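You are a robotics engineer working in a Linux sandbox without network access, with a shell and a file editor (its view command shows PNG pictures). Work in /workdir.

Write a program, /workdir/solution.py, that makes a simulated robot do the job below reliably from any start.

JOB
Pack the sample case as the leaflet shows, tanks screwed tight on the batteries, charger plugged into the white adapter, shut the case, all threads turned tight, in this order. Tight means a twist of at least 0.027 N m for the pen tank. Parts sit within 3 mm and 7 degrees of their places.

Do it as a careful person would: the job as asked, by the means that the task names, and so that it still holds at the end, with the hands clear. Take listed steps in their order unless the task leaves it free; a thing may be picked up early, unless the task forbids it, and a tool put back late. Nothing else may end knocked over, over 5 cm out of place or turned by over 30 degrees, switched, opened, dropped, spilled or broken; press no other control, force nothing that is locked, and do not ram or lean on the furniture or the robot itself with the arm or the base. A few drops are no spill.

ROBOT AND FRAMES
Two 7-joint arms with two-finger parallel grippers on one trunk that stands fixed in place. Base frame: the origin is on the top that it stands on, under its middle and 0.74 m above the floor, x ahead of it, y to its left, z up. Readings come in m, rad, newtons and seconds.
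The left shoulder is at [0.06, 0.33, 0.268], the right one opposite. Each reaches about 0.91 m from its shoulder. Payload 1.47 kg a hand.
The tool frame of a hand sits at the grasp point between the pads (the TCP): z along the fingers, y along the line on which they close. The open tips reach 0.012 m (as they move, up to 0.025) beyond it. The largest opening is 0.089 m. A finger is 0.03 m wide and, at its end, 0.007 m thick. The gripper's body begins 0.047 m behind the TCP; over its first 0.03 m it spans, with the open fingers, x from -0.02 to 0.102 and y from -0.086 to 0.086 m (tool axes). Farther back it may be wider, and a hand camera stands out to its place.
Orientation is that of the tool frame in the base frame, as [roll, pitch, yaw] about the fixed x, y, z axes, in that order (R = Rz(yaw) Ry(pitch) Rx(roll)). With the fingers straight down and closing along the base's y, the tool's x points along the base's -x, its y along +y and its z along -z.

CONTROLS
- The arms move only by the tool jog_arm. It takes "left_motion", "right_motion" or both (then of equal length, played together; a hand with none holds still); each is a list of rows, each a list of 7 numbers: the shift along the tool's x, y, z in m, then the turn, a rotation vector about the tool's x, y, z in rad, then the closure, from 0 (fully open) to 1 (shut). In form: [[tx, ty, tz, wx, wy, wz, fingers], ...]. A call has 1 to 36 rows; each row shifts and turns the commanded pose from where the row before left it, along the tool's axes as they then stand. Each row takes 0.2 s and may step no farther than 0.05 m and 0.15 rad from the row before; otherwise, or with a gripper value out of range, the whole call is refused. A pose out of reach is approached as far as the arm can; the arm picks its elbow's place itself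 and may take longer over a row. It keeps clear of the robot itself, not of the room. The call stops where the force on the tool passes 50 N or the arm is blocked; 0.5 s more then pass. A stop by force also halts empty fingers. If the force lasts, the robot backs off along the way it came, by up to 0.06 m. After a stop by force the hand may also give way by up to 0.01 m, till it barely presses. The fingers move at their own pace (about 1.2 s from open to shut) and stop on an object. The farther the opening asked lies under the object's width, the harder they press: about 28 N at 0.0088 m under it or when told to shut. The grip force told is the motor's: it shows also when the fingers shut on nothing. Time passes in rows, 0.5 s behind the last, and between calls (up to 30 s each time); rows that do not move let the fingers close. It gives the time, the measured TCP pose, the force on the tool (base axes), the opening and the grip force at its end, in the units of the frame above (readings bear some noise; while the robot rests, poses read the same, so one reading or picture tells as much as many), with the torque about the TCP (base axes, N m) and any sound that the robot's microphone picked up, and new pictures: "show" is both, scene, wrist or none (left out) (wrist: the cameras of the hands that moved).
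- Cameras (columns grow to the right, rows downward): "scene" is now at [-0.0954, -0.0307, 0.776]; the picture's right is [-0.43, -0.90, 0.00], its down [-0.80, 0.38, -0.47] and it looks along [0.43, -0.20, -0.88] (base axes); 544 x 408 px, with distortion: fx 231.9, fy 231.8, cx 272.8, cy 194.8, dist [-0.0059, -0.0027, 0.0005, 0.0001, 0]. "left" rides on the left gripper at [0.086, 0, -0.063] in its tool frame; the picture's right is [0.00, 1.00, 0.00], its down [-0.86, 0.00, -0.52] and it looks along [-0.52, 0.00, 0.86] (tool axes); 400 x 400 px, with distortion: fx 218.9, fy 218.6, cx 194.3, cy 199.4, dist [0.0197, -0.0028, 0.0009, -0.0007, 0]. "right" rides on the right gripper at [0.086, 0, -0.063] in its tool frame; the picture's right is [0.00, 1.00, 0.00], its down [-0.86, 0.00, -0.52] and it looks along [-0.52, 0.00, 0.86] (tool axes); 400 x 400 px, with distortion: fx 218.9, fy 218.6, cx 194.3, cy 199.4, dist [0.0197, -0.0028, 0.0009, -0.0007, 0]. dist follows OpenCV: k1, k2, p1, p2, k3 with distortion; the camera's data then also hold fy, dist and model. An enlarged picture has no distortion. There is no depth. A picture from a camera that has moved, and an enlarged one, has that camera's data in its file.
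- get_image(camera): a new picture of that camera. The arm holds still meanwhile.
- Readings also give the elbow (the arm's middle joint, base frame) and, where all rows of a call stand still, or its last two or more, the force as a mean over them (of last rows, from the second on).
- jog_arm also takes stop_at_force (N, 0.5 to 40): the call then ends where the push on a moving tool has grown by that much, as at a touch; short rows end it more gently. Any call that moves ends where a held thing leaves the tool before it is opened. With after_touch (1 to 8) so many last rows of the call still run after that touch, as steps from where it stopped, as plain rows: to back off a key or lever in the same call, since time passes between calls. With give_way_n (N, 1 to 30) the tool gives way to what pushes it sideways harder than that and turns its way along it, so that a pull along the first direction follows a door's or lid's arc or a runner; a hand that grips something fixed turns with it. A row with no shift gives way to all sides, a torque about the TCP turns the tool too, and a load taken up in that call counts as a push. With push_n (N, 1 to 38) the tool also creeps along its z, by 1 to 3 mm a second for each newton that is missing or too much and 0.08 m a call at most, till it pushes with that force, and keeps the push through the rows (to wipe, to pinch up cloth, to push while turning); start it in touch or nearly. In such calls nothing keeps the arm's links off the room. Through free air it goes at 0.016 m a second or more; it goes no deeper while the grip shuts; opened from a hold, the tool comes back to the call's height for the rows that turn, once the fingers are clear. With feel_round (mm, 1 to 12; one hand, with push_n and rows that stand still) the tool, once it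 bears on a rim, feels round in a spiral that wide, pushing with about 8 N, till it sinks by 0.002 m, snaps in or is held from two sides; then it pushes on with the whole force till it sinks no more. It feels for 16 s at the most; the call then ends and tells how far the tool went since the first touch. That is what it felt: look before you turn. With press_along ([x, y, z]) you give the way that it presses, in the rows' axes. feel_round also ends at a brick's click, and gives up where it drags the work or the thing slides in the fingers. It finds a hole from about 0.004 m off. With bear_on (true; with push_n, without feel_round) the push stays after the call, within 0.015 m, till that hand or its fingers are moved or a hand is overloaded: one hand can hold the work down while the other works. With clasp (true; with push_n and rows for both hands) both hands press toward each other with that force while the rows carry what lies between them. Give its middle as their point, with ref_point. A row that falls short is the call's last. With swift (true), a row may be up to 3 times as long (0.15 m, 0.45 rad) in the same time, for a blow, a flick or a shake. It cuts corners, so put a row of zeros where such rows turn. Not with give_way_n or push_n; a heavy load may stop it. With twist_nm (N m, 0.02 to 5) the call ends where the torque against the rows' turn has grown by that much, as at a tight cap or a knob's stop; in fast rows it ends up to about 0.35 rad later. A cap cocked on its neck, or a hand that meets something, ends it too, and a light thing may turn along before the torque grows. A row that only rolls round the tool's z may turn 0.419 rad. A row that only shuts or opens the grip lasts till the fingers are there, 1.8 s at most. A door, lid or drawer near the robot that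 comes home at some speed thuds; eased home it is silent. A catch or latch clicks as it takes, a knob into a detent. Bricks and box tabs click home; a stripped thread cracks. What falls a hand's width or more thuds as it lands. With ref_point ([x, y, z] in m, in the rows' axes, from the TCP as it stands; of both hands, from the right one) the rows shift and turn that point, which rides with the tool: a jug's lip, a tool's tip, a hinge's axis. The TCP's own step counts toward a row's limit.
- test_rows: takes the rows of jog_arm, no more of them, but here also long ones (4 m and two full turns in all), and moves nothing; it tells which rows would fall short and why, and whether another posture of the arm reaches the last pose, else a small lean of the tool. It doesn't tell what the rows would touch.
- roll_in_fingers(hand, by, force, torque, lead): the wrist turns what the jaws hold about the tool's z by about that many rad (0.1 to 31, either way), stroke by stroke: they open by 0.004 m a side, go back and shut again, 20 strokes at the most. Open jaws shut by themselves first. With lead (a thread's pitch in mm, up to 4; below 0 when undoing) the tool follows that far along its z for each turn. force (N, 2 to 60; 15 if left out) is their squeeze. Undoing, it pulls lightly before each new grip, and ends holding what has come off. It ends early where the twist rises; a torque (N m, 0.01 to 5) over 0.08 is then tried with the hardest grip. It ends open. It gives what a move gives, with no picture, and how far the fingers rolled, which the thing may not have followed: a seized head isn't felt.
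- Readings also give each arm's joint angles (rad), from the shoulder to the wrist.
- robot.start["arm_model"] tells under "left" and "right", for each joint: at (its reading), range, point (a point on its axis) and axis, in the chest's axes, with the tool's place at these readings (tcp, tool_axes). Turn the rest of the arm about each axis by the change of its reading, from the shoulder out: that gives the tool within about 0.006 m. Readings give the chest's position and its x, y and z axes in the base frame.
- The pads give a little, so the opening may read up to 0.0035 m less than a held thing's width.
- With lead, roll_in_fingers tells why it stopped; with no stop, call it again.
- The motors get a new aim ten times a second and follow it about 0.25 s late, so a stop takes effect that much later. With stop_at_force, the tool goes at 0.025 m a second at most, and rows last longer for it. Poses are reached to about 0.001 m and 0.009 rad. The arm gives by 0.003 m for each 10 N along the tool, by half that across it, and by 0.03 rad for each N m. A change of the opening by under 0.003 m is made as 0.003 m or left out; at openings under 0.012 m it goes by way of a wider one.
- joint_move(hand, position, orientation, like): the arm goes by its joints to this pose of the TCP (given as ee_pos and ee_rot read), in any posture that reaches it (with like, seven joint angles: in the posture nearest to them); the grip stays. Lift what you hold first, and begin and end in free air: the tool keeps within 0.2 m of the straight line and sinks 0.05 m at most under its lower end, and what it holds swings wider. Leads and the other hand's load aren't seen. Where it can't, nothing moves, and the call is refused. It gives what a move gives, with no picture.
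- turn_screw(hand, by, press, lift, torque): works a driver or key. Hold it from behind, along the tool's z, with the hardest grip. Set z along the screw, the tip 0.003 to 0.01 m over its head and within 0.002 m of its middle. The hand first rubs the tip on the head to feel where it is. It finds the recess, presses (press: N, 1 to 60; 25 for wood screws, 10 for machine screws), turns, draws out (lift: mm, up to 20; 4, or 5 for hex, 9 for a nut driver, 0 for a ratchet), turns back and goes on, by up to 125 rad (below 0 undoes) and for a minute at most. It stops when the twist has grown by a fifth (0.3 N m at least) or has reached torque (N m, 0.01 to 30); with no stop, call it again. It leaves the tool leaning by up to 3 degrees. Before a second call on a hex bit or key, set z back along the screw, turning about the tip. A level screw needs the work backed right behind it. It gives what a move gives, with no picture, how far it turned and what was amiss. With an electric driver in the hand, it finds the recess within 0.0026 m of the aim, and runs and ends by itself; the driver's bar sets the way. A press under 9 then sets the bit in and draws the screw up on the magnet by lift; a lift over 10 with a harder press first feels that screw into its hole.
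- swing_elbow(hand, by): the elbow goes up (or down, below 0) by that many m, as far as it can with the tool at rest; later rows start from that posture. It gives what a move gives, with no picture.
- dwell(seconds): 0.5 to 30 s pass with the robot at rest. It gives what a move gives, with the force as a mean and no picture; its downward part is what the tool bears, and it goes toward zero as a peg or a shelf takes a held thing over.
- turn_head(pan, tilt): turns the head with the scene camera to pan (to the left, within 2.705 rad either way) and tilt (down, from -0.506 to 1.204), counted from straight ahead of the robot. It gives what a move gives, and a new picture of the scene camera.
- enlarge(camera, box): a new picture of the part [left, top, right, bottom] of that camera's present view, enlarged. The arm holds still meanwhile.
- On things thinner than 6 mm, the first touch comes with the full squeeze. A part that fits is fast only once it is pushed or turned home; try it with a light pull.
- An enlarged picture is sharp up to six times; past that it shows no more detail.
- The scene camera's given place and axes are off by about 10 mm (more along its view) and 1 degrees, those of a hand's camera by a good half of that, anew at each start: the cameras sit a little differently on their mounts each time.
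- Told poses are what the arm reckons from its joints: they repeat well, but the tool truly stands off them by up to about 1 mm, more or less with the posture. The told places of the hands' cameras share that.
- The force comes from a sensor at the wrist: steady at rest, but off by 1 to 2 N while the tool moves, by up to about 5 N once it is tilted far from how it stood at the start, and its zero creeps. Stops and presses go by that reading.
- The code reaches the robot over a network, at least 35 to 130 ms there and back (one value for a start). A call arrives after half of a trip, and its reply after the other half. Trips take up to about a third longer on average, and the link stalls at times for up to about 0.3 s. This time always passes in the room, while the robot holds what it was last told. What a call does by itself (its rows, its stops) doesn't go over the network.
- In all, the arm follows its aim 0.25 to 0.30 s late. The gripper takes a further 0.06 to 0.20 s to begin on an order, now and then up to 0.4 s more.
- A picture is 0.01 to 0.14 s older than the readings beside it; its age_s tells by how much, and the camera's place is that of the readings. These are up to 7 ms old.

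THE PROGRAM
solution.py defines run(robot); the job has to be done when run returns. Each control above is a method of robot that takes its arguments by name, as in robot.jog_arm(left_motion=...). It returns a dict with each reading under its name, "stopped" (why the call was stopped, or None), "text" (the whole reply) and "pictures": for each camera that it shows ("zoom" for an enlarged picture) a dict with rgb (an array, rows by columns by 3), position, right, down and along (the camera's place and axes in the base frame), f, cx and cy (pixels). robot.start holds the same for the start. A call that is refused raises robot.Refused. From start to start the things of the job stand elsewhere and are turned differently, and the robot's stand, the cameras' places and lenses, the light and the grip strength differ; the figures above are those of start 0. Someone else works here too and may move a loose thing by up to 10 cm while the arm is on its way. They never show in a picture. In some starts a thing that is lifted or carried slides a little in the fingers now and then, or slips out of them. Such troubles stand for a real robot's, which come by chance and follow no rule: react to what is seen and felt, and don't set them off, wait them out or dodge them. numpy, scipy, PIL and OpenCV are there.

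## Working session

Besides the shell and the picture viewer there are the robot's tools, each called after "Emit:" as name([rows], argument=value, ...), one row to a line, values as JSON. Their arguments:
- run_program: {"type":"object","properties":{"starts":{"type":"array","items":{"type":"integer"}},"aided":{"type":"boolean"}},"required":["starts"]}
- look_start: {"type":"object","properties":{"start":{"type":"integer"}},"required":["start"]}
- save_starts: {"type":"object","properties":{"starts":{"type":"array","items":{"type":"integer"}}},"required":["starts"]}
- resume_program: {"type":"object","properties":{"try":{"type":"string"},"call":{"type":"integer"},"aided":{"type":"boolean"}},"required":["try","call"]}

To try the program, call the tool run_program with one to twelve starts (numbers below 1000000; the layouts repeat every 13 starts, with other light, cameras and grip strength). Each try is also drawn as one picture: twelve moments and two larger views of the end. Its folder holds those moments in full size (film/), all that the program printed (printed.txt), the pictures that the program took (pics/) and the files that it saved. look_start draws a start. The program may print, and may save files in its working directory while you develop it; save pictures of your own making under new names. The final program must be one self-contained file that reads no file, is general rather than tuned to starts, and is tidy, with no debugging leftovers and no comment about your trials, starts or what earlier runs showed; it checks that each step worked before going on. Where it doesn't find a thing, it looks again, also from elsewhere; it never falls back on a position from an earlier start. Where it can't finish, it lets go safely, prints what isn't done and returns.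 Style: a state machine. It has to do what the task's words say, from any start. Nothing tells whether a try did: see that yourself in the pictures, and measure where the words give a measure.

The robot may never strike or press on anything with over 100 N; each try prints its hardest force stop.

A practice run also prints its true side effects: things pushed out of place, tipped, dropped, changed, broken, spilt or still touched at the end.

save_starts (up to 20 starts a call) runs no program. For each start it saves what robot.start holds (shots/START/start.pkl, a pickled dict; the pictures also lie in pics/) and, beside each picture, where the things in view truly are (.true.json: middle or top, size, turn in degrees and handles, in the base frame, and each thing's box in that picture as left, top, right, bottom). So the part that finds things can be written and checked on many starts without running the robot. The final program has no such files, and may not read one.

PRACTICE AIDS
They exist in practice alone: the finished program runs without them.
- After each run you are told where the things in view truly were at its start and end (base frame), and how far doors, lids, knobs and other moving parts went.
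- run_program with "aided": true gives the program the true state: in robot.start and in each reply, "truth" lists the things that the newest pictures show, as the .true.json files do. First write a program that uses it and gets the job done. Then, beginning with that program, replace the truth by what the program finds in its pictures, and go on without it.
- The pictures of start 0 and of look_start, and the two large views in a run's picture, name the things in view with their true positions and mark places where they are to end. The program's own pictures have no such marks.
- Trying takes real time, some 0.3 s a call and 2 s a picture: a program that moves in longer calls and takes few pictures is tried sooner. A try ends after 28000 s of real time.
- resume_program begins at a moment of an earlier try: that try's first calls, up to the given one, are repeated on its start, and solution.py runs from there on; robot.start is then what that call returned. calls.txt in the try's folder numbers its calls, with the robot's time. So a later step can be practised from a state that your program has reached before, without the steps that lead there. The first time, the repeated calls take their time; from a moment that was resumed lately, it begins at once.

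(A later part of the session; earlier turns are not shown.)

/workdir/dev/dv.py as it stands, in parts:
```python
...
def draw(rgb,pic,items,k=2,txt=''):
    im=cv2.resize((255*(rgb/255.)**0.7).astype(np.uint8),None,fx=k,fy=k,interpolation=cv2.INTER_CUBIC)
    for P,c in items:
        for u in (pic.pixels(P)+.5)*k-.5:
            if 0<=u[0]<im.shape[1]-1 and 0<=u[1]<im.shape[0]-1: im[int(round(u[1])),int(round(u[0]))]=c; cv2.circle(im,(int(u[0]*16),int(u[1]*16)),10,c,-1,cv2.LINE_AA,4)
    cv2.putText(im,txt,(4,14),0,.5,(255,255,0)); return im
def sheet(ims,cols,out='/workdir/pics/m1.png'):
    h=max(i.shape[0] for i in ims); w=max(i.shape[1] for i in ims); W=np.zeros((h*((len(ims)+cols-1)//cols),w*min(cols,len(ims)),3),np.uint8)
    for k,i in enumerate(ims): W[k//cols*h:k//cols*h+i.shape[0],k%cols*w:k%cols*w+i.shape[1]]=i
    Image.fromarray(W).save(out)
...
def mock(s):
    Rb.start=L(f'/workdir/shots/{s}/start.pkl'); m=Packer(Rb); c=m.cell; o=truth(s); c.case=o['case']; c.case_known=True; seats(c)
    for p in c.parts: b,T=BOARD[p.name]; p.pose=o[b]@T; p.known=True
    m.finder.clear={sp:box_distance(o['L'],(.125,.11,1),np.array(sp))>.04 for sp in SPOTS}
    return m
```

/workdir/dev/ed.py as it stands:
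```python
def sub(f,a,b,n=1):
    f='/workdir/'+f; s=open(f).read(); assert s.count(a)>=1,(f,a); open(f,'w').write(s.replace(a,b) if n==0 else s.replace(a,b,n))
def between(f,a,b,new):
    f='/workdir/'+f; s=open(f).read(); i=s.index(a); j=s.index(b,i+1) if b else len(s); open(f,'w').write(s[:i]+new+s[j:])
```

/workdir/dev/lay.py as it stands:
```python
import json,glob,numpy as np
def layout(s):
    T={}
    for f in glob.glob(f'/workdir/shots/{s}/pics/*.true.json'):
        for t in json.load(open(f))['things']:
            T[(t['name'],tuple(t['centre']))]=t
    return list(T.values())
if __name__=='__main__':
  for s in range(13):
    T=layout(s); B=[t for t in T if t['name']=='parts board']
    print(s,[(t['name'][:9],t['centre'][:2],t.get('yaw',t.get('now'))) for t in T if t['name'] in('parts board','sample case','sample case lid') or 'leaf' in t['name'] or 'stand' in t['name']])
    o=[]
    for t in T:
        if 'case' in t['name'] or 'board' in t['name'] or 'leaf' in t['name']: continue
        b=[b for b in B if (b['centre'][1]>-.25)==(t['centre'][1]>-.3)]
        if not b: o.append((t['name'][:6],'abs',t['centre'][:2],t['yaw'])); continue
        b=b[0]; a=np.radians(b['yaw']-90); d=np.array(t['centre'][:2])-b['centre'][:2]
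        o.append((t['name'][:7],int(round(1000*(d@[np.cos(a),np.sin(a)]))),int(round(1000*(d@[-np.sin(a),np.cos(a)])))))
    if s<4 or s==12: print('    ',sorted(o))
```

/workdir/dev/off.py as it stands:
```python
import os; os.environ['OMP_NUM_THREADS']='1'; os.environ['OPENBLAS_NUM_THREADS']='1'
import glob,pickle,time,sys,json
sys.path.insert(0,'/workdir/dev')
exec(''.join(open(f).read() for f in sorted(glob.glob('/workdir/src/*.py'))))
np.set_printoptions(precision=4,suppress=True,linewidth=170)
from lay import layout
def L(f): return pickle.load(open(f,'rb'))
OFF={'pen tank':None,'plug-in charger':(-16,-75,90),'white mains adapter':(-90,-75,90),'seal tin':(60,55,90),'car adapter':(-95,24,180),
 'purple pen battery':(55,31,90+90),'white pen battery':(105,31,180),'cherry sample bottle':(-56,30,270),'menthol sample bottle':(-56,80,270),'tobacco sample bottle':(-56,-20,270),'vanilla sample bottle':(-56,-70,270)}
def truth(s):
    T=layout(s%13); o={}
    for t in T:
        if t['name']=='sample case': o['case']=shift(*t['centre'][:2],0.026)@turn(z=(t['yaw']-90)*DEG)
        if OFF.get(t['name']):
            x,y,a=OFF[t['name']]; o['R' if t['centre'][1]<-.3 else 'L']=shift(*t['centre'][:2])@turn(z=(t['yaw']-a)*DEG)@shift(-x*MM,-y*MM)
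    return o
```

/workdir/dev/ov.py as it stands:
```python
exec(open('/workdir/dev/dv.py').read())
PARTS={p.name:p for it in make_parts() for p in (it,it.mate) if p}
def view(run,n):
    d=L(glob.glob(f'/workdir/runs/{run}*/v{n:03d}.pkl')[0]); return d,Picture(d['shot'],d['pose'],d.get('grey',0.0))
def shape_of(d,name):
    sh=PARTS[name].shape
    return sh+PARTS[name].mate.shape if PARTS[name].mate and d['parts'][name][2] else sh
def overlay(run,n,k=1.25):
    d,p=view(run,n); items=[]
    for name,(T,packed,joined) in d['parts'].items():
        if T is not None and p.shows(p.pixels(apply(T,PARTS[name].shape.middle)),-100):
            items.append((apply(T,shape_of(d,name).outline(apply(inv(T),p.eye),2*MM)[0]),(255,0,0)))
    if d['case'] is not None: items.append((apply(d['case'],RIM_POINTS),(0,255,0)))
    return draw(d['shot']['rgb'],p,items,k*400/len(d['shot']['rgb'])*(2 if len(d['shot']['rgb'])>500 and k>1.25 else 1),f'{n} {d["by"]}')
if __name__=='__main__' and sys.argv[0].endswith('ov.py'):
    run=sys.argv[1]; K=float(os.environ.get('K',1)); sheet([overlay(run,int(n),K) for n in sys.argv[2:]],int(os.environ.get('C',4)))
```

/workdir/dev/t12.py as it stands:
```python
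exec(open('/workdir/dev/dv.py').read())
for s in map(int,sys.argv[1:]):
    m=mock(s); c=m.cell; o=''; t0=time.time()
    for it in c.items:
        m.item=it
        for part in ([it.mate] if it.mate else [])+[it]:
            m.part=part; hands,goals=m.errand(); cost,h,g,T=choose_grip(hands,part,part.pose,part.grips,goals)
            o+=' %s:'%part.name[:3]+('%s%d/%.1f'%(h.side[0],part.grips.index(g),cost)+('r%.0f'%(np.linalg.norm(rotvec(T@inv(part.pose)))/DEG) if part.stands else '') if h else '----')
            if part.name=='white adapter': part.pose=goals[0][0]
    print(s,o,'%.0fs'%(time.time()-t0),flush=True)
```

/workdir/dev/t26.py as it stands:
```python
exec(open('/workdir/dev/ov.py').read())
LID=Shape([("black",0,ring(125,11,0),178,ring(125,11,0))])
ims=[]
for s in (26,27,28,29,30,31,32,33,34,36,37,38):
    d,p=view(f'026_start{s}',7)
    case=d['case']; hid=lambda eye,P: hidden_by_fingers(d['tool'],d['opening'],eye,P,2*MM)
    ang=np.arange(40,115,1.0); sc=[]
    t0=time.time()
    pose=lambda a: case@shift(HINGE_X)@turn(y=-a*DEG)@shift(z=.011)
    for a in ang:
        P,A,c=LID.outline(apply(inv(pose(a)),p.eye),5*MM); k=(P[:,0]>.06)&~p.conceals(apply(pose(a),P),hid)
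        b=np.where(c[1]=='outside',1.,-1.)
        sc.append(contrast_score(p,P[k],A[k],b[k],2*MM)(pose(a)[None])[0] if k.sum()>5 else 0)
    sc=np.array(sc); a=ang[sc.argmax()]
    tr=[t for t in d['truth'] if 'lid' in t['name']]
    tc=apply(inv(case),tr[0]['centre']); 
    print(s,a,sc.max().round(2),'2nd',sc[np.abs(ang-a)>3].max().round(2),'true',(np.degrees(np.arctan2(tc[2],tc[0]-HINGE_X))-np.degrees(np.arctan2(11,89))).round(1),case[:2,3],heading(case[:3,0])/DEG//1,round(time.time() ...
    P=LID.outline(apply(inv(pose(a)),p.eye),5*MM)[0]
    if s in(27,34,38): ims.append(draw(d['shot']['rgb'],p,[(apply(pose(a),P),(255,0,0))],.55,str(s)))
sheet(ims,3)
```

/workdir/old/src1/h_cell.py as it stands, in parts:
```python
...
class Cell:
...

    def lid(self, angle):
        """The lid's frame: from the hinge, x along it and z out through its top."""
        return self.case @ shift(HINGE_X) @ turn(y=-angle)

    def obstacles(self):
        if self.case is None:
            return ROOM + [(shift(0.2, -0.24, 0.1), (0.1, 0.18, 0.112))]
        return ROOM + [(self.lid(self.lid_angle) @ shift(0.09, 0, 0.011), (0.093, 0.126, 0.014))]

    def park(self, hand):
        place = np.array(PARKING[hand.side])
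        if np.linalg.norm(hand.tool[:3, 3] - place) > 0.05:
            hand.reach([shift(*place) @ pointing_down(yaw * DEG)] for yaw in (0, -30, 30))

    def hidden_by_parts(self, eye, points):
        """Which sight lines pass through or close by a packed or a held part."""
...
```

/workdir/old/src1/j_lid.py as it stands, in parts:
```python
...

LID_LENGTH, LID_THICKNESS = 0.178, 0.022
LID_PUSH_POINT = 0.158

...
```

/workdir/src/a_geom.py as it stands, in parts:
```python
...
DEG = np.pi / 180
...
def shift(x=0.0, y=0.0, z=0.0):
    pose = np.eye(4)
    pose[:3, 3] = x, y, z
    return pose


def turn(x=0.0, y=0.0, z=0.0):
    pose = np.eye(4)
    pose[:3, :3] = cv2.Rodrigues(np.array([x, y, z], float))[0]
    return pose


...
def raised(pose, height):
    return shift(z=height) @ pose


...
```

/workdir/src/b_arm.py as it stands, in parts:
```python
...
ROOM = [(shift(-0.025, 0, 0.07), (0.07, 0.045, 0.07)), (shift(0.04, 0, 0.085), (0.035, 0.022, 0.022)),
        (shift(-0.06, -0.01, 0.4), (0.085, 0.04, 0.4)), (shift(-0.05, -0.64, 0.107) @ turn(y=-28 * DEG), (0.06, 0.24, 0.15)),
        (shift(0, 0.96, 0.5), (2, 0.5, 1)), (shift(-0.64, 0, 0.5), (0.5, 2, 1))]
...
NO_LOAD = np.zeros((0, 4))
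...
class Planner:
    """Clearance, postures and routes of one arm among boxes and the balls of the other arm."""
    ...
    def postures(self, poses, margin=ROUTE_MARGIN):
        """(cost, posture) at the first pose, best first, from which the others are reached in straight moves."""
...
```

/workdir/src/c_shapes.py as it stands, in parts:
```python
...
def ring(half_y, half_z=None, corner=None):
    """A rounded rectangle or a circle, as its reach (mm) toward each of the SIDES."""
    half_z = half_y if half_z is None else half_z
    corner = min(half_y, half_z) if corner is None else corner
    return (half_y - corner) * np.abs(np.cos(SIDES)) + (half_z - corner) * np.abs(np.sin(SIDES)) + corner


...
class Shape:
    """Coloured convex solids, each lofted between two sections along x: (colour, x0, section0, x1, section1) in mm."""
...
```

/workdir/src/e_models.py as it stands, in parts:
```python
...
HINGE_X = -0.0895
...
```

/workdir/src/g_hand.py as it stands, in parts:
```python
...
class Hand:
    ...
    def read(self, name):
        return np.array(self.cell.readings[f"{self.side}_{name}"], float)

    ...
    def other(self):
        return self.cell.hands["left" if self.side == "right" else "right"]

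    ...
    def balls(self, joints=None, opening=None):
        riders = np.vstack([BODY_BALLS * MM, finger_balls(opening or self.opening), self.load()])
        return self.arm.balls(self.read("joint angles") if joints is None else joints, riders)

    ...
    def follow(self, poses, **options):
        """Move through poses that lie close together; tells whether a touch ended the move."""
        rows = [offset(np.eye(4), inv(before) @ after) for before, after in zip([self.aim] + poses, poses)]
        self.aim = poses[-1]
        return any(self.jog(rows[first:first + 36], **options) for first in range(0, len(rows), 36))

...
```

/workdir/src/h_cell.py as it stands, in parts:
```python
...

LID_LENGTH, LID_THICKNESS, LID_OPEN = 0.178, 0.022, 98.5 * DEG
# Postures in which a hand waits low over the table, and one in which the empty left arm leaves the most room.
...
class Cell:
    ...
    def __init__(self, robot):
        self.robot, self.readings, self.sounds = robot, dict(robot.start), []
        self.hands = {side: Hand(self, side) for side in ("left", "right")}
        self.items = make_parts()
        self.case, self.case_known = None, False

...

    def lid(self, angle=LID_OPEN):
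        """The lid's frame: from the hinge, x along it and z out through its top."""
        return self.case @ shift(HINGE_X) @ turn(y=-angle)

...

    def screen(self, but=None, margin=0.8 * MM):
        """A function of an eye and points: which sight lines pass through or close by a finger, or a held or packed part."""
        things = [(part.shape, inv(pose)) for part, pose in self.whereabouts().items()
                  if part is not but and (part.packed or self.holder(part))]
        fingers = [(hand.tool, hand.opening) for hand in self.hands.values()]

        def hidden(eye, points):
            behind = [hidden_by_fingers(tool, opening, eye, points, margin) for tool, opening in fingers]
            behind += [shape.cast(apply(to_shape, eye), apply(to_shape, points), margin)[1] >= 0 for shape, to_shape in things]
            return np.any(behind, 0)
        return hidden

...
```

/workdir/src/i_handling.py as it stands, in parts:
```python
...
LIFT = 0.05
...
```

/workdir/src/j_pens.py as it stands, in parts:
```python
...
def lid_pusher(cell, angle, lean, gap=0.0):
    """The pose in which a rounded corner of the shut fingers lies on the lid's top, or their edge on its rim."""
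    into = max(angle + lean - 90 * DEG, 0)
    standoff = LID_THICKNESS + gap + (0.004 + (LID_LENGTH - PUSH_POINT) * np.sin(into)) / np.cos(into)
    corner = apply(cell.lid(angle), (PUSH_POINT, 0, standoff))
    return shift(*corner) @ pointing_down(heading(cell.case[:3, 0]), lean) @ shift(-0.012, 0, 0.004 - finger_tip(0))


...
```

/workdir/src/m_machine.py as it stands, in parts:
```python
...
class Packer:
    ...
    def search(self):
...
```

View /workdir/pics/m1.png

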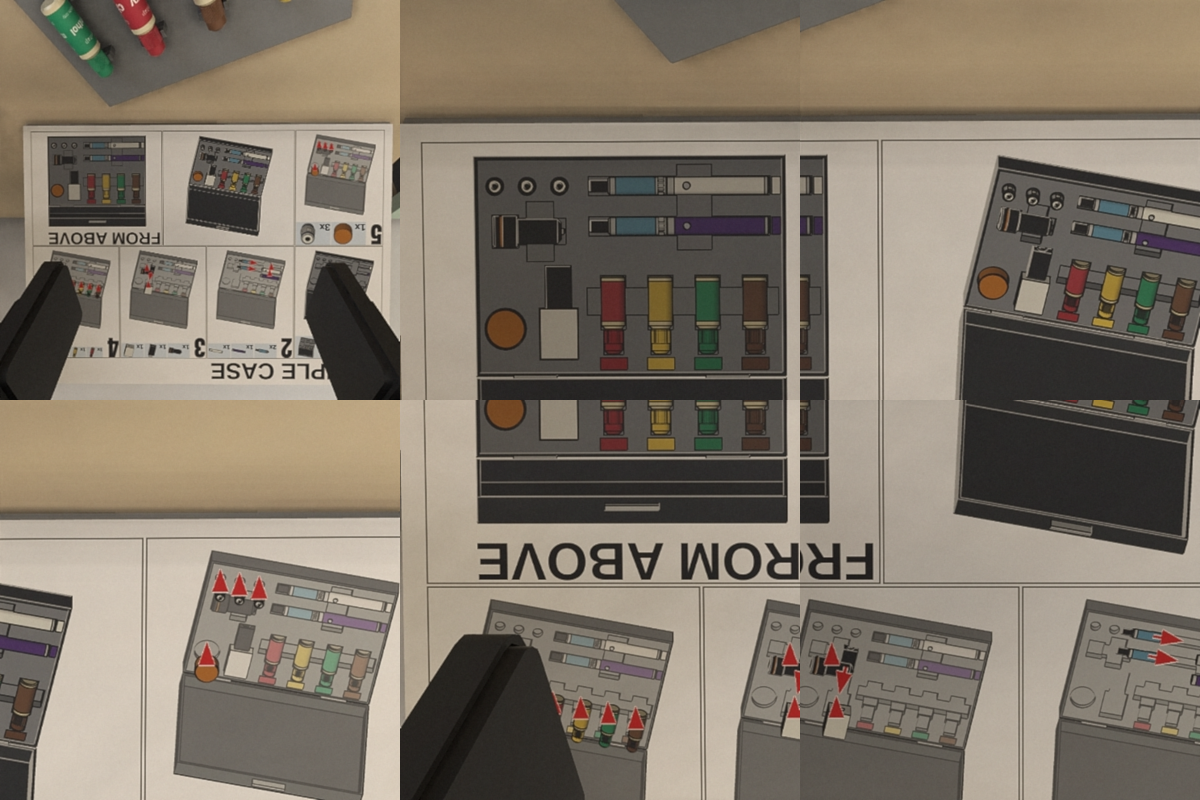

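```bash
cd /workdir && python3 - <<'E'
import sys; sys.path.insert(0,'dev')
from ed import *
sub('dev/t26.py',"tr=[t for t in d['truth'] if 'lid' in t['name']]","tr=[t for t in layout(s%13) if 'lid' in t['name']]")
E
python3 dev/t26.py && python3 -c "
import sys; sys.path.insert(0,'/workdir/dev')
from lay import layout
print([t for t in layout(8) if 'case' in t['name']])"
```

```text
26 97.0 1.0 2nd 1.0 true 102.1 [ 0.295  -0.2238] -15.0 0.05Traceback (most recent call last):
  File "/workdir/dev/t26.py", line 11, in <module>
    P,A,c=LID.outline(apply(inv(pose(a)),p.eye),5*MM); k=(P[:,0]>.06)&~p.conceals(apply(pose(a),P),hid)
                                ~~~~^^^
  File "/workdir/dev/t26.py", line 9, in <lambda>
    pose=lambda a: case@shift(HINGE_X)@turn(y=-a*DEG)@shift(z=.011)
                   ~~~~^~~~~~~~~~~~~~~
ValueError: matmul: Input operand 0 does not have enough dimensions (has 0, gufunc core with signature (n?,k),(k,m?)->(n?,m?) requires 1)
```

```bash
cd /workdir && python3 - <<'E'
import sys; sys.path.insert(0,'dev')
from ed import *
sub('dev/t26.py',"case=d['case'];","case=view(f'026_start{s}',10)[0]['case']; print(d['case'] is None,end=' ');")
sub('dev/t26.py',"(27,34,38)","(26,27,34)")
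E
python3 dev/t26.py
```

```text
False 26 97.0 1.0 2nd 1.0 true 102.1 [ 0.295  -0.2238] -15.0 0.05
True Traceback (most recent call last):
  File "/workdir/dev/t26.py", line 11, in <module>
    P,A,c=LID.outline(apply(inv(pose(a)),p.eye),5*MM); k=(P[:,0]>.06)&~p.conceals(apply(pose(a),P),hid)
                                ~~~~^^^
  File "/workdir/dev/t26.py", line 9, in <lambda>
    pose=lambda a: case@shift(HINGE_X)@turn(y=-a*DEG)@shift(z=.011)
                   ~~~~^~~~~~~~~~~~~~~
ValueError: matmul: Input operand 0 does not have enough dimensions (has 0, gufunc core with signature (n?,k),(k,m?)->(n?,m?) requires 1)
```

```bash
cd /workdir && head -30 runs/026_start27/log.txt | cut -c1-120; K=1.0 C=3 python3 dev/ov.py 026_start27 7 8 9
```

```text
SET_UP  [call 0, t 0, real 0]
SURVEY  [call 14, t 17, real 24]
    v9 find purple battery [0.69 0.39 0.34]
    v9 find tank 1 [0.87 0.86 0.22 0.2  0.17]
    v9 find tank 2 [0.86 0.22 0.2  0.17 0.16]
    v9 find red bottle [0.8  0.8  0.79 0.48 0.41]
    v9 find yellow bottle [0.83 0.46 0.29 0.27 0.16]
    v9 find green bottle [0.81 0.75 0.45 0.4  0.17]
    v9 find brown bottle [0.75 0.39 0.16 0.12]
    v9 find tin [0.82]
    v9 find white battery [0.9  0.42 0.38 0.34 0.34]
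    v9 find car adapter [0.84 0.24 0.17 0.17 0.15]
    v9 find charger [0.87 0.4  0.35 0.34 0.28]
    v9 find white adapter [0.99 0.36 0.35 0.32 0.32]
    v9 find coil 1 [0.76 0.7  0.64 0.27 0.27]
    v9 find coil 2 [0.7  0.64 0.27 0.27 0.25]
    v9 find coil 3 [0.64 0.27 0.27 0.25 0.21]
SEARCH  [call 43, t 47, real 172]
PICK tank 1 [call 68, t 96, real 224]
    v12 pick tank 1 right 0 1.41
    v13 resting tank 1 0.9 0.9
HAND_OVER tank 1 [call 78, t 112, real 240]
    v14    still 0.93 [-0.04 -0.01 -0.15  0.    0.   -0.  ]
    v14 held tank 1 0.93 0.91 [-0.04 -0.01 -0.15  0.    0.    0.02]
        true pen tank [0.37 0.26 0.33] tilt 54 vs 54.77
    v15    still 0.81 [ 0.96  0.55 -0.03  0.05  0.2  -0.24]
    v15 sight tank 1 0.81 [ 0.66  0.52  0.8   0.2  -0.18  0.16]
    v16    still 1.0 [-0.23  0.03  0.37 -0.05 -0.01 -0.  ]
    v16 held tank 1 1.0 0.93 [-0.23  0.06  0.37 -0.18 -0.01  0.02]
        true pen tank [0.34 0.74 0.08] tilt 55 vs 54.52
```

View /workdir/pics/m1.png

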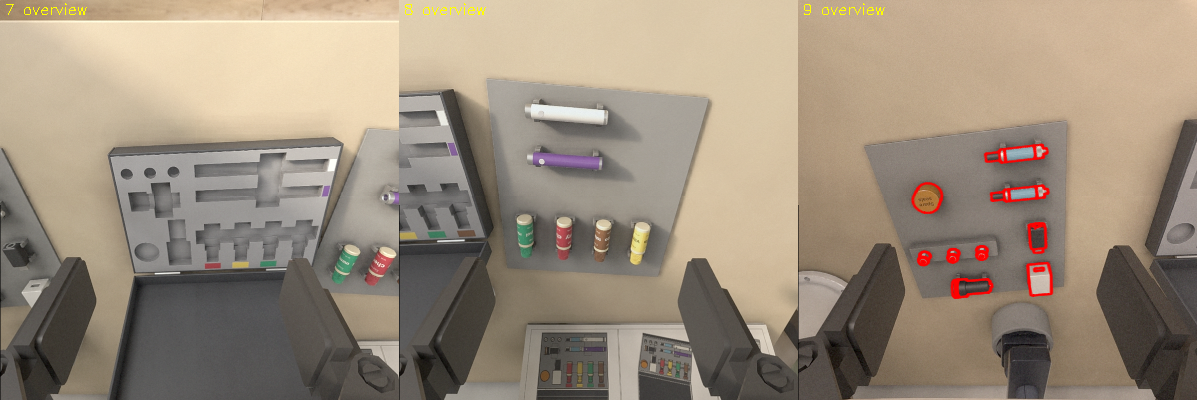

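```bash
cd /workdir && python3 - <<'E'
import sys; sys.path.insert(0,'/workdir/dev')
from lay import layout
import numpy as np
for s in range(13):
    T=layout(s); c=[t for t in T if t['name']=='sample case'][0]; l=[t for t in T if 'lid' in t['name']]
    print(s,c['centre'][:2],c['yaw']-90,[(t['centre'],t.get('now')) for t in l])
from PIL import Image
a=Image.open('shots/8/pics/000_scene.png').crop((150,100,420,330)).resize((540,460),Image.LANCZOS); b=Image.open('runs/026_start34/film/'+sorted(__import__('os').listdir('runs/026_start34/film'))[1]); print(b.size)
W=Image.new('RGB',(540+613,460)); W.paste(a,(0,0)); W.paste(b.resize((613,460)),(540,0)); W.save('pics/m1.png')
E
```

```text
0 [0.294, -0.224] -15.0 [([0.179, -0.194, 0.113], 98.0)]
1 [0.268, -0.287] 3.0 []
2 [0.277, -0.225] -32.0 [([0.177, -0.163, 0.113], 97.3)]
3 [0.281, -0.243] -6.0 []
4 [0.253, -0.228] 6.0 [([0.136, -0.239, 0.113], 97.1)]
5 [0.268, -0.283] 4.0 []
6 [0.281, -0.251] 25.0 []
7 [0.3, -0.206] -2.0 [([0.178, -0.202, 0.112], 100.0)]
8 [0.262, -0.259] 9.0 []
9 [0.301, -0.258] -13.0 [([0.183, -0.23, 0.112], 100.0)]
10 [0.296, -0.229] -16.0 []
11 [0.275, -0.28] -5.0 []
12 [0.277, -0.243] 0.0 []
(640, 400)
```

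View /workdir/pics/m1.png

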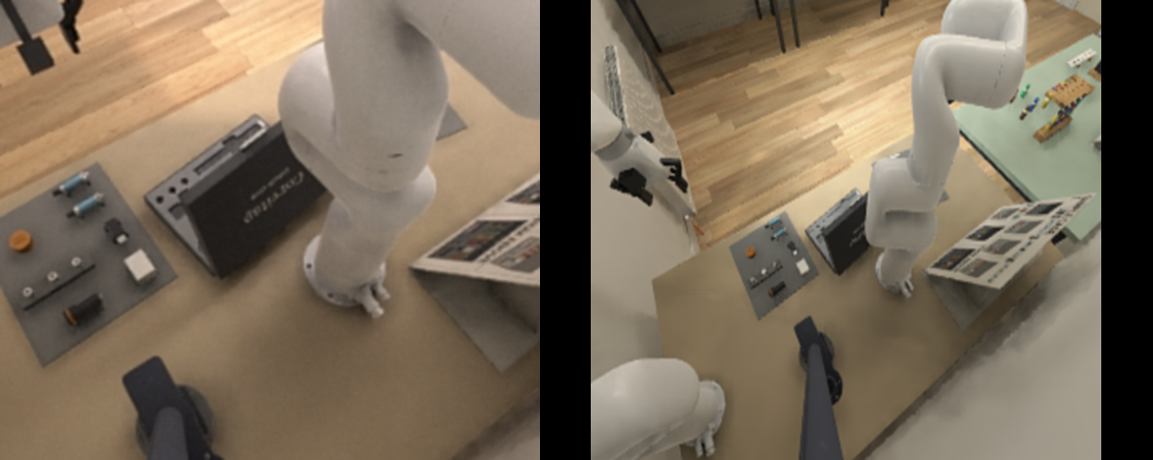

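```bash
cd /workdir && python3 - <<'E'
import sys; sys.path.insert(0,'dev')
from ed import *
sub('src/h_cell.py',"LID_LENGTH, LID_THICKNESS, LID_OPEN = 0.178, 0.022, 98.5 * DEG","LID_LENGTH, LID_THICKNESS = 0.178, 0.022\nLID = Shape([(\"black\", 0, ring(125, 11, 0), 178, ring(125, 11, 0))])")
sub('src/h_cell.py',"self.case, self.case_known = None, False","self.case, self.case_known, self.lid_angle = None, False, None")
between('src/h_cell.py',"    def lid(self","    def screen",'''    def lid(self, angle):
        """The lid's frame: from the hinge, x along it and z out through its top."""
        return self.case @ shift(HINGE_X) @ turn(y=-angle)

    def lid_boxes(self):
        """Boxes round the lid, or round all places where it may stand."""
        if self.case is None:
            return [(shift(0.2, -0.24, 0.1), (0.1, 0.18, 0.112))]
        angles = np.array([80, 90, 100]) * DEG if self.lid_angle is None else [self.lid_angle]
        return [(self.lid(angle) @ shift(0.09, 0, 0.011), (0.093, 0.126, 0.014)) for angle in angles]

    def obstacles(self):
        return ROOM + self.lid_boxes()

''')
sub('dev/dv.py',"c.case_known=True;","c.case_known=True; c.lid_angle=(84 if s%13==8 else 98)*DEG;")
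E
python3 dev/t12.py 8 3
```

```text
8  tan:r0/1.7 whi:r0/2.7 tan:r0/1.7 pur:r0/2.9 car:l0/1.7 whi:l0/2.8 cha:l1/3.0 red:r4/5.3 yel:r3/5.1 gre:r3/5.1 bro:r3/5.0 tin:l4/6.5r0 coi:l1/0.7r0 coi:l1/0.7r0 coi:l1/0.9r0 2s
3  tan:r0/1.7 whi:r2/2.8 tan:r0/1.7 pur:r2/3.0 car:r0/2.7 whi:l1/3.3 cha:l1/3.1 red:r0/2.8 yel:r0/2.9 gre:r0/2.7 bro:r0/2.7 tin:l0/2.0r0 coi:l1/0.7r0 coi:l1/1.0r0 coi:r0/1.5r0 1s
```

```bash
cd /workdir && cat > dev/t27.py <<'E'
exec(open('/workdir/dev/dv.py').read())
def pusher(cell,angle,lean,aside,gap=0.): return shift(*aside*cell.case[:3,1])@lid_pusher(cell,angle,lean,gap)
for s in range(13):
    m=mock(s); c=m.cell; c.lid_angle=(84 if s==8 else 100)*DEG; o=''
    for h in (m.right,m.left):
        pl=Planner(h.arm,h.parking,0.0,NO_LOAD,ROOM,h.other.balls(h.other.parking))
        for aside in (0,.08):
            o+=' |%s%d'%(h.side[0],aside*100)
            for lean in np.array([20,30,40])*DEG:
                b=pusher(c,c.lid_angle,lean,aside,.018); arc=[pusher(c,a,lean,aside) for a in np.linspace(c.lid_angle,0,10)]
                f=pl.postures([raised(b,LIFT),b,*arc],-.05)
                o+=' %.1f/%2.0f'%(f[0][0],1000*pl.follow(f[0][1][None],[raised(b,LIFT),b,*arc])[1][0]) if f else '  ----  '
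    print('%2d'%s,o)
E
python3 dev/t27.py
```

```text
 0  |r0 1.7/11 1.1/21 0.5/32 |r8 0.2/36 0.2/38 0.4/32 |l0 3.8/-27  ----    ----   |l8 0.1/53 0.1/53  ----  
 1  |r0 4.8/-39 4.3/-32 4.2/-31 |r8 2.8/-7 1.7/11 1.1/21 |l0  ----    ----    ----   |l8  ----    ----    ----  
 2  |r0 1.4/17 0.8/39 0.8/28 |r8 0.3/45 0.3/48 0.5/32 |l0  ----    ----    ----   |l8 0.1/57  ----    ----  
 3  |r0 3.1/-11 2.1/ 4 1.4/17 |r8 0.7/28 0.4/33 0.4/32 |l0  ----    ----    ----   |l8 1.8/ 8 1.7/ 9 1.6/11
 4  |r0 3.6/-20 3.0/-9 2.9/-8 |r8 1.5/14 0.7/27 0.4/32 |l0  ----    ----    ----   |l8 2.6/-6 2.6/-6 2.6/-6
 5  |r0 4.6/-36 4.3/-31 4.2/-30 |r8 2.7/-6 1.8/10 1.1/21 |l0  ----    ----    ----   |l8  ----    ----    ----  
 6  |r0 3.8/-25 3.3/-16 3.4/-18 |r8 3.0/-11 2.1/ 3 2.1/ 4 |l0 5.2/-48 4.9/-43 4.6/-38 |l8  ----    ----    ----  
 7  |r0 1.6/12 0.8/25 0.4/32 |r8 0.2/39 0.2/43 0.4/32 |l0 4.5/-38 4.1/-31  ----   |l8 0.1/37 0.2/39 0.4/32
 8  |r0 2.9/-10 1.6/12 1.6/11 |r8 1.1/20 0.2/36 0.4/32 |l0  ----   5.2/-49 4.3/-33 |l8 4.2/-32 3.8/-26 3.5/-21
 9  |r0 2.7/-4 1.8/10 1.0/24 |r8 0.3/35 0.3/40 0.4/32 |l0  ----    ----    ----   |l8 1.1/18 1.0/21  ----  
10  |r0 1.9/ 9 1.1/21 0.5/32 |r8 0.2/40 0.2/35 0.4/32 |l0 3.9/-28  ----    ----   |l8 0.1/52 0.1/53  ----  
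11  |r0 4.1/-27 3.4/-17 3.3/-14 |r8 2.0/ 7 1.0/22 0.4/32 |l0  ----    ----    ----   |l8 4.2/-32 4.1/-30 3.9/-28
12  |r0 3.4/-16 2.5/-1 2.1/ 4 |r8 1.1/20 0.4/33 0.4/32 |l0  ----    ----    ----   |l8 2.8/-9 2.7/-7 2.6/-5
```

```bash
cd /workdir && sed -i 's/for h in (m.right,m.left)/for h in (m.right,)/; s/in (0,.08)/in (.06,.085,.105)/; s/\[20,30,40\]/[20,30,40,50]/; s/raised(b,LIFT)/raised(b,.04)/g; s/for s in range(13)/for s in (1,5,6,11)/' dev/t27.py && python3 dev/t27.py
```

```text
 1  |r6 3.4/-15 2.4/ 1 2.2/ 4 2.2/ 4 |r8 2.7/-4 1.8/11 0.9/25 1.7/10 |r10 2.1/ 4 1.3/19 0.6/30 1.7/10
 5  |r6 3.3/-12 2.3/ 2 2.1/ 5 2.1/ 4 |r8 2.6/-3 1.6/14 0.9/25 1.7/10 |r10 2.0/ 7 1.0/22 0.6/29 1.7/10
 6  |r6 3.3/-15 2.7/-6 2.8/-9 3.2/-16 |r8 2.9/-9 2.1/ 4 1.8/ 7 2.1/ 2 |r10 2.5/-2 1.4/15 1.2/18 1.7/10
11  |r6 2.5/-0 1.6/14 0.7/28 1.7/10 |r8 1.7/11 0.9/25 0.4/32 1.7/10 |r10 1.1/21 0.6/30 0.4/32 1.7/10
```

```bash
cd /workdir
cat > dev/st.py <<'E'
import re,glob,sys,collections,numpy as np
run=sys.argv[1]; S=collections.defaultdict(list); seated=collections.defaultdict(list); rolled=[]
for f in sorted(glob.glob(f'/workdir/runs/{run}_*/log.txt')):
    n=0;cur=None;r=[]
    for l in list(open(f))+['END']:
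        if not l.startswith(' '):
            if n: S[cur].append(n)
            if r: rolled.append('+'.join(r)); r=[]
            n=0
        m=re.search(r' seat (\w+ ?\w*) \[',l)
        if m: n+=1; cur=re.sub(r'(red|yellow|green|brown|white|purple) | \d','',m.group(1))
        m=re.search(r' seated ([a-z]+ ?\w*?) ([-\d.]+) ([-\d.]+) \[(.*?)\] \[(.*?)\]',l)
        if m: seated[re.sub(r'(red|yellow|green|brown|white|purple) | \d','',m.group(1))].append([float(m.group(2)),float(m.group(3))]+[float(x) for x in m.group(4).split()][:2])
        m=re.search(r'rolled ([-\d.]+)',l)
        if m: r.append('%.1f'%float(m.group(1)))
for k,v in S.items(): print(k,sorted(collections.Counter(v).items()))
for k,v in seated.items(): v=np.array(v); print(k,len(v),'score min/med',v[:,0].min(),np.median(v[:,0]).round(2),'share',v[:,1].min(),np.median(v[:,1]).round(2),'max xy',np.abs(v[:,2:]).max(0))
print(rolled)
E
python3 dev/st.py 026; grep -h -E "entered|pushed" runs/026*/log.txt | cut -c1-110 | head -30
```

```text
battery [(1, 24)]
car adapter [(1, 12)]
charger [(1, 7), (2, 1), (7, 1)]
bottle [(1, 28)]
tin [(1, 5)]
coil [(1, 4), (2, 6), (3, 1), (6, 3), (7, 1)]
battery 50 score min/med 0.51 0.74 share 0.6 0.84 max xy [0.67 0.9 ]
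car adapter 25 score min/med 0.53 0.84 share 0.59 0.74 max xy [1.06 0.89]
charger 21 score min/med 0.45 0.96 share 0.66 0.83 max xy [1.11 0.81]
bottle 80 score min/med 0.76 0.88 share 0.63 0.91 max xy [1.06 1.63]
tin 18 score min/med 0.68 0.88 share 0.5 0.91 max xy [1.2  1.25]
coil 53 score min/med 0.69 0.83 share 0.73 0.79 max xy [0.85 0.93]
['12.8+0.0', '12.8+0.0', '12.8+0.0', '12.8+0.0', '12.4+0.0', '12.7+0.0', '12.8+0.0', '12.8+0.0', '12.7+0.0', '12.8+0.0', '12.8+0.0', '12.8+0.0', '12.8+0.0', '12.8+0.0', '12.8+0.0', '13.1+0.0', '12.8+0.0', '12.8+0.0', '12.8+0.0', '12.8+0.0', '12.8+0.0', '12.8+0.0', '12.9+0.0', '12.8+0.0']
    v56 entered [-5.46 -0.11 -0.14] [ 0.8 -0.4 -0.9]
    v56 pushed [0.51 0.59 0.19] [ 0.8 -0.6  1.2] ['snap']
    v51 entered [-7.32  0.16 -0.5 ] [-0.3  0.6  2.4]
    v51 pushed [-0.03  0.2   0.07] [-0.2  0.5  3.3] ['snap']
    v48 entered [-6.03  0.36 -0.16] [ 0.6 -0.7  2.6]
    v48 pushed [ 1.51  2.13 -0.79] [-0.9 -4.  16.5] ['snap']
    v48 entered [-6.32  0.11 -0.01] [-0.1 -0.9 -0.5]
    v48 pushed [ 0.65  0.04 -0.06] [-0.1 -0.8  1.8] ['snap']
    v50 entered [-6.18  0.08  0.01] [-0.3 -0.9  0. ]
    v50 pushed [ 0.28 -0.17 -0.37] [-0.7 -0.8  2. ] ['snap']
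    v49 entered [-6.47 -0.14  0.16] [ 0.4 -0.2  2. ]
    v49 pushed [ 1.01 -0.25  0.08] [ 0.1 -0.7  2.3] ['snap']
    v48 entered [-6.13  0.07  0.18] [-0.4  1.2  0.6]
    v48 pushed [0.6  0.3  0.25] [-0.5  1.2  2.7] ['snap']
    v48 entered [-7.12 -0.1   0.07] [-0.4  1.1  1.6]
    v48 pushed [ 0.49 -0.07 -0.09] [0.  0.7 1.6] ['snap']
    v48 entered [-6.09  0.27  0.32] [ 0.1 -0.2 -0.7]
    v48 pushed [0.46 0.5  0.41] [ 0.3 -0.1  1.1] ['snap']
    v48 entered [-6.1   0.16 -0.02] [ 0.6  0.5 -0.3]
    v48 pushed [ 0.65 -0.08  0.19] [0.9 0.5 1.8] ['snap']
```

```bash
cd /workdir && for s in 26 29 31 32 38; do echo == $s; grep -E "pick coil|held coil|true (atom|coil|.*coil)|seat coil" runs/026_start$s/log.txt | cut -c5-110 | grep -v "^    true [^c]" | head -24; done | cut -c1-100 | head -90
```

```text
== 26
v87 pick coil 1 right 0 1.23
v90 held coil 1 0.94 0.93 [-1.92 -0.09  1.32  0.02  0.01 -0.  ]
v91 held coil 1 0.86 0.86 [-0.27 -0.03  0.28  0.09  0.01 -0.  ]
v91 seat coil 1 [-0.03  0.22  5.08] [-0.6  0.4  0.4]
v91 seat coil 1 [-0.13 -0.93  4.58] [-0.1 -0.1  0. ]
v91 seat coil 1 [-0.16  0.47  5.17] [-0.5  0.2  0.5]
v91 seat coil 1 [ 1.2  -0.09  5.29] [-0.2  0.6  0.3]
v91 seat coil 1 [-0.84  0.25  5.18] [-0.2  0.3  0.2]
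v91 seat coil 1 [ 0.27 -2.06 -1.02] [-0.2  0.5 -0.2]
v92 pick coil 2 left 1 0.64
v95 held coil 2 0.81 0.83 [-1.82  0.03  1.8   0.14  0.02  0.  ]
v96 held coil 2 1.0 1.0 [ 0.33 -0.06 -0.46  0.05  0.02 -0.07]
v96 seat coil 2 [0.72 0.45 5.09] [-0.5  0.   0.3]
v96 seat coil 2 [ 0.09 -1.19  5.7 ] [-0.4 -0.6  0.4]
v96 seat coil 2 [ 0.39  0.94 -0.81] [-0.5 -0.6 -0.1]
v97 pick coil 3 left 1 0.82
v100 held coil 3 0.83 0.81 [-1.97 -0.    1.92 -0.04 -0.    0.02]
v101 held coil 3 0.0 0.0 [ 0.  0.  0. -0. -0.  0.]
v103 held coil 3 0.82 0.82 [-0.15 -0.04  0.15 -0.03  0.    0.02]
v104 held coil 3 0.0 0.0 [-0.  0. -0.  0. -0.  0.]
== 29
v77 pick coil 1 right 0 1.23
v80 held coil 1 0.81 0.82 [-0.71  0.01  0.52  0.11 -0.13  0.  ]
v81 held coil 1 0.87 0.87 [-1.44 -0.05  1.69 -0.04  0.03  0.02]
v81 seat coil 1 [0.31 0.09 5.13] [-0.4 -0.1  0. ]
v81 seat coil 1 [-0.07 -1.15 -1.28] [-0.2 -0.1 -0.4]
v82 pick coil 2 left 1 0.65
v85 held coil 2 0.83 0.79 [-1.48 -0.01  1.85  0.02  0.02  0.01]
v86 held coil 2 0.57 0.38 [-2.63  0.11 -8.1   0.02  1.31 -0.01]
v86 seat coil 2 [ 0.55 -1.26 12.01] [-0.4  0.2  0. ]
v86 seat coil 2 [-0.77  0.43 12.18] [-1.   0.5  1.2]
v86 seat coil 2 [ 0.12  1.35 12.06] [0.  0.3 0.3]
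v86 seat coil 2 [ 0.92 -0.4  12.15] [-0.3  0.7  0.6]
v86 seat coil 2 [-1.61  0.66 11.94] [-0.5 -0.2  0.4]
v86 seat coil 2 [-0.29 -1.16 12.07] [0.  0.1 0.3]
v86 seat coil 2 [ 0.99  2.17 12.06] [-0.9 -0.1  0.4]
v88 held coil 2 0.81 0.82 [ 0.83 -0.07  7.87 -0.09 -2.04  0.03]
v89 held coil 2 1.0 1.0 [ 3.58 -0.02 -3.46 -0.06  6.59  0.03]
v89 seat coil 2 [ 0.09 -0.46  0.89] [-0.8 -0.7  0.3]
v90 pick coil 3 right 0 1.27
v93 held coil 3 1.0 0.93 [-1.31  0.12  1.45  0.09  0.03  0.  ]
v94 held coil 3 0.89 0.89 [ 0.28 -0.15 -0.54 -0.05  0.01  0.02]
v94 seat coil 3 [ 0.48 -0.23  4.74] [-0.4 -0.2 -0.3]
v94 seat coil 3 [ 0.15 -0.86 -0.96] [-0.1  0.  -0.3]
== 31
v79 pick coil 1 right 0 1.36
v82 held coil 1 0.86 0.86 [-0.45 -0.    0.31  0.13 -0.14  0.  ]
v83 held coil 1 0.88 0.86 [-1.41 -0.04  1.66 -0.05  0.04  0.02]
v83 seat coil 1 [-0.41 -0.19  4.97] [0.3 0.1 0.9]
v83 seat coil 1 [ 0.66 -0.76  4.17] [ 0.  -0.3  1.2]
v84 pick coil 2 left 1 1.0
v87 held coil 2 0.94 0.94 [-0.22  0.   -0.27 -0.11 -1.84 -0.01]
v88 held coil 2 0.89 0.74 [-0.14  0.01  0.16  0.11 -0.01 -0.03]
v88 seat coil 2 [ 0.3   0.04 -0.11] [ 0.3 -0.3  0.6]
v89 pick coil 3 left 1 0.63
v92 held coil 3 0.84 0.85 [-0.27 -0.03  0.08  0.1  -0.11 -0.03]
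v93 held coil 3 0.95 0.95 [-0.6   0.06  0.7   0.2  -0.05 -0.07]
v93 seat coil 3 [ 0.05 -0.   -0.63] [0.1 0.3 1.4]
== 32
v84 pick coil 1 right 0 1.38
v87 held coil 1 0.94 0.92 [-1.54  0.13  1.7  -0.07 -0.04 -0.01]
v88 held coil 1 0.9 0.88 [-0.31  0.05  0.32 -0.03 -0.01 -0.01]
v88 seat coil 1 [-0.21 -1.06  3.78] [ 0.3 -0.9  0.7]
v88 seat coil 1 [-0.04 -0.85  3.67] [ 0.4 -0.8  0.7]
v89 pick coil 2 right 0 1.16
v92 held coil 2 0.95 0.96 [-1.8   0.14  1.89 -0.03 -0.02 -0.02]
v93 held coil 2 0.86 0.86 [-0.21  0.05  0.22  0.04  0.01  0.01]
v93 seat coil 2 [ 0.07 -0.01  4.83] [ 0.3 -0.7  0.5]
v93 seat coil 2 [ 0.39 -1.02  4.44] [ 0.2 -1.3  0.4]
v93 seat coil 2 [-0.02  0.48  4.83] [ 0.4 -0.8  0.5]
v93 seat coil 2 [ 1.06 -0.24  4.84] [ 0.2 -0.5  0.6]
v93 seat coil 2 [-0.96  0.14  4.73] [ 0.3 -0.6  0.2]
v93 seat coil 2 [-0.05 -1.85 -1.08] [ 0.1 -0.6 -0.1]
v94 pick coil 3 left 1 0.91
v97 held coil 3 1.0 0.96 [-0.14  0.02  0.22 -0.18 -0.02 -0.02]
v98 held coil 3 1.0 1.0 [-0.23  0.    0.25  0.07 -0.01 -0.03]
v98 seat coil 3 [-0.02 -0.34  0.37] [ 0.8 -0.4  0.3]
== 38
v77 pick coil 1 right 0 1.24
v80 held coil 1 0.94 0.92 [-2.07  0.04  1.74 -0.14 -0.02 -0.01]
v81 held coil 1 0.82 0.83 [-0.33  0.08  0.36 -0.03  0.01 -0.01]
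v81 seat coil 1 [ 0.25 -0.08  4.95] [ 0.  -0.4  0.7]
v81 seat coil 1 [ 0.26 -0.26  4.95] [-0.4 -0.3  0.8]
v81 seat coil 1 [0.08 0.71 4.83] [ 0.1 -0.2  0.4]
v81 seat coil 1 [0.7  0.4  4.85] [-0.2 -0.4  0.6]
v81 seat coil 1 [-0.8  -0.25  4.75] [-0.2 -0.4  0.7]
v81 seat coil 1 [ 0.31 -1.79 -1.56] [-0.2 -0.4  0.1]
v82 pick coil 2 right 0 1.04
v85 held coil 2 0.95 0.91 [-2.07  0.1   1.88 -0.01 -0.   -0.02]
```

```bash
cd /workdir && grep -A1 -E "held coil" runs/026_start38/log.txt runs/026_start31/log.txt | grep true | cut -c1-140; cat > dev/t28.py <<'E'
exec(open('/workdir/dev/ov.py').read())
ims=[]
for run,n in (('026_start38',78),('026_start38',80),('026_start31',87),('026_start29',86)):
    d,p=view(run,n); ims.append(draw(d['shot']['rgb'],p,[],1.,str(n))); 
for run,n in (('026_start38',78),('026_start38',80),('026_start31',87),('026_start29',86)): ims.append(overlay(run,n,1.))
sheet([cv2.resize(i,(330,330)) for i in ims],4)
E
python3 dev/t28.py
```

```text
runs/026_start38/log.txt-        true spare coil [ 2.92 -0.39 -1.7 ] tilt 0 vs 0.08
runs/026_start38/log.txt-        true spare coil [ 2.29 -0.03 -2.36] tilt 0 vs 0.17
runs/026_start38/log.txt-        true spare coil [ 2.17  0.24 -1.86] tilt 0 vs 0.2
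runs/026_start38/log.txt-        true spare coil [ 1.76 -0.01 -2.49] tilt 0 vs 0.21
runs/026_start38/log.txt-        true spare coil [ 1.6   0.7  -1.44] tilt 0 vs 0.38
runs/026_start38/log.txt-        true spare coil [ 1.07 -0.26 -1.41] tilt 0 vs 0.47
runs/026_start31/log.txt-        true spare coil [ 1.51  1.04 -1.17] tilt 0 vs 0.51
runs/026_start31/log.txt-        true spare coil [ 1.9   0.76 -1.93] tilt 0 vs 0.17
runs/026_start31/log.txt-        true spare coil [-0.59  0.31  0.28] tilt 0 vs 1.82
runs/026_start31/log.txt-        true spare coil [-0.39  0.23  0.78] tilt 2 vs 0.4
runs/026_start31/log.txt-        true spare coil [ 0.37 -0.12  0.5 ] tilt 0 vs 0.23
runs/026_start31/log.txt-        true spare coil [ 0.19 -0.55 -0.5 ] tilt 0 vs 0.33
```

View /workdir/pics/m1.png

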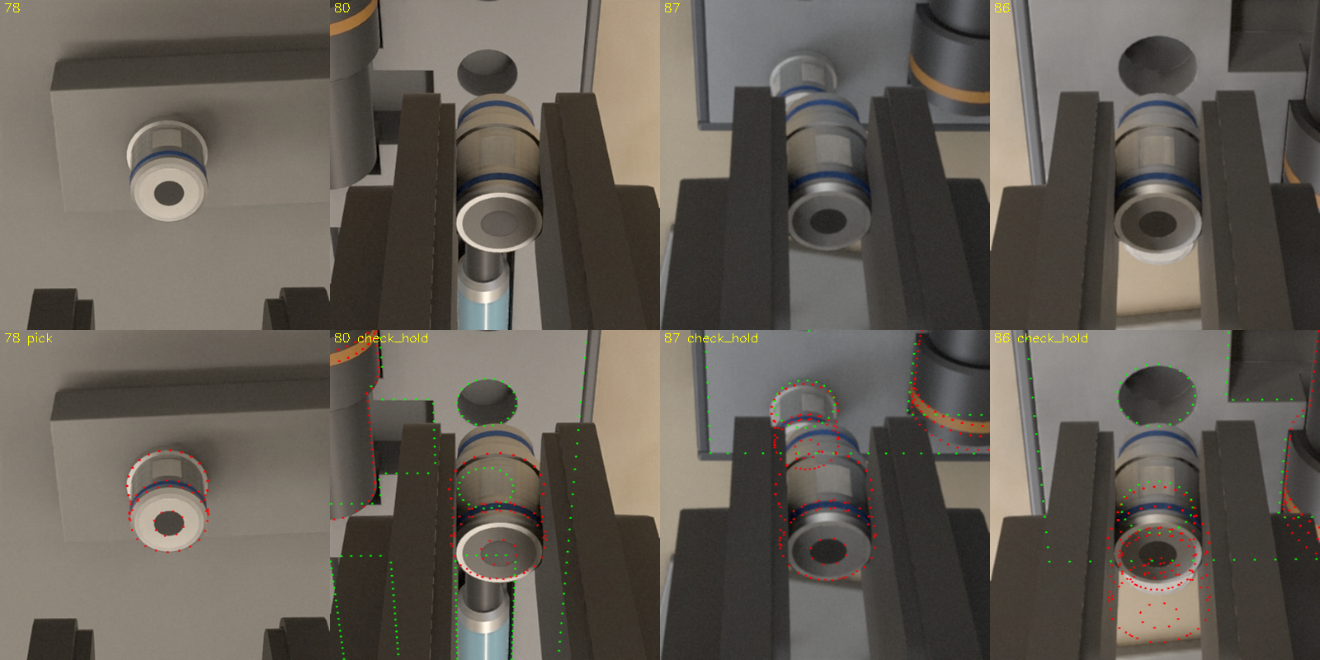

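```bash
cd /workdir && cat dev/t23.py; python3 dev/t23.py 2>&1 | tail -30 | cut -c1-170
```

```text
__name__='x'
exec(open('/workdir/dev/ov.py').read())
np.set_printoptions(precision=1,suppress=True)
KEY={'tank':'tank','battery':'battery','car':'car','charger':'charger','white adapter':'mains','bottle':'bottle','tin':'tin','coil':'coil'}
def true_of(d,name,near):
    k=[v for kk,v in KEY.items() if kk in name][0]; T=[t for t in d['truth'] or [] if k in t['name']]
    t=min(T,key=lambda t:np.linalg.norm(near-t['centre']),default=None)
    return t if t and np.linalg.norm(near-t['centre'])<.07 else None
if sys.argv[0].endswith('t23.py'):
  n=0
  for run in sys.argv[1:]:
   for r in sorted(glob.glob(f'/workdir/runs/{run}*')):
    last={}
    for f in sorted(glob.glob(r+'/v*.pkl')):
        d=L(f)
        for s,(tool,op,name,hold) in d['hands'].items():
            if not name: last.pop(s,None); continue
            if s!=d['side']: continue
            t=true_of(d,name,tool[:3,3])
            if not t: continue
            c=apply(inv(tool),t['centre'])*1e3; key=name
            if s not in last or last[s][0]!=key:
                m=apply(hold,PARTS[name].shape.middle)*1e3; last[s]=(key,m,hold,'grasp'); n+=1
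            tilt=np.degrees(np.arccos(abs((tool@last[s][2])[2,0]))); dt=min(t['tilt'],180-t['tilt'])-tilt
            if np.linalg.norm((c-last[s][1])[[0,2]])>1.8:
                print(r[-11:],d['n'],name,s[0],last[s][3],'moved',c-last[s][1],'dtilt %.0f'%dt,'down',-tool[2,:3])
            last[s]=(key,c,last[s][2],d['by'])
  print(n,'holds')
0 holds
```

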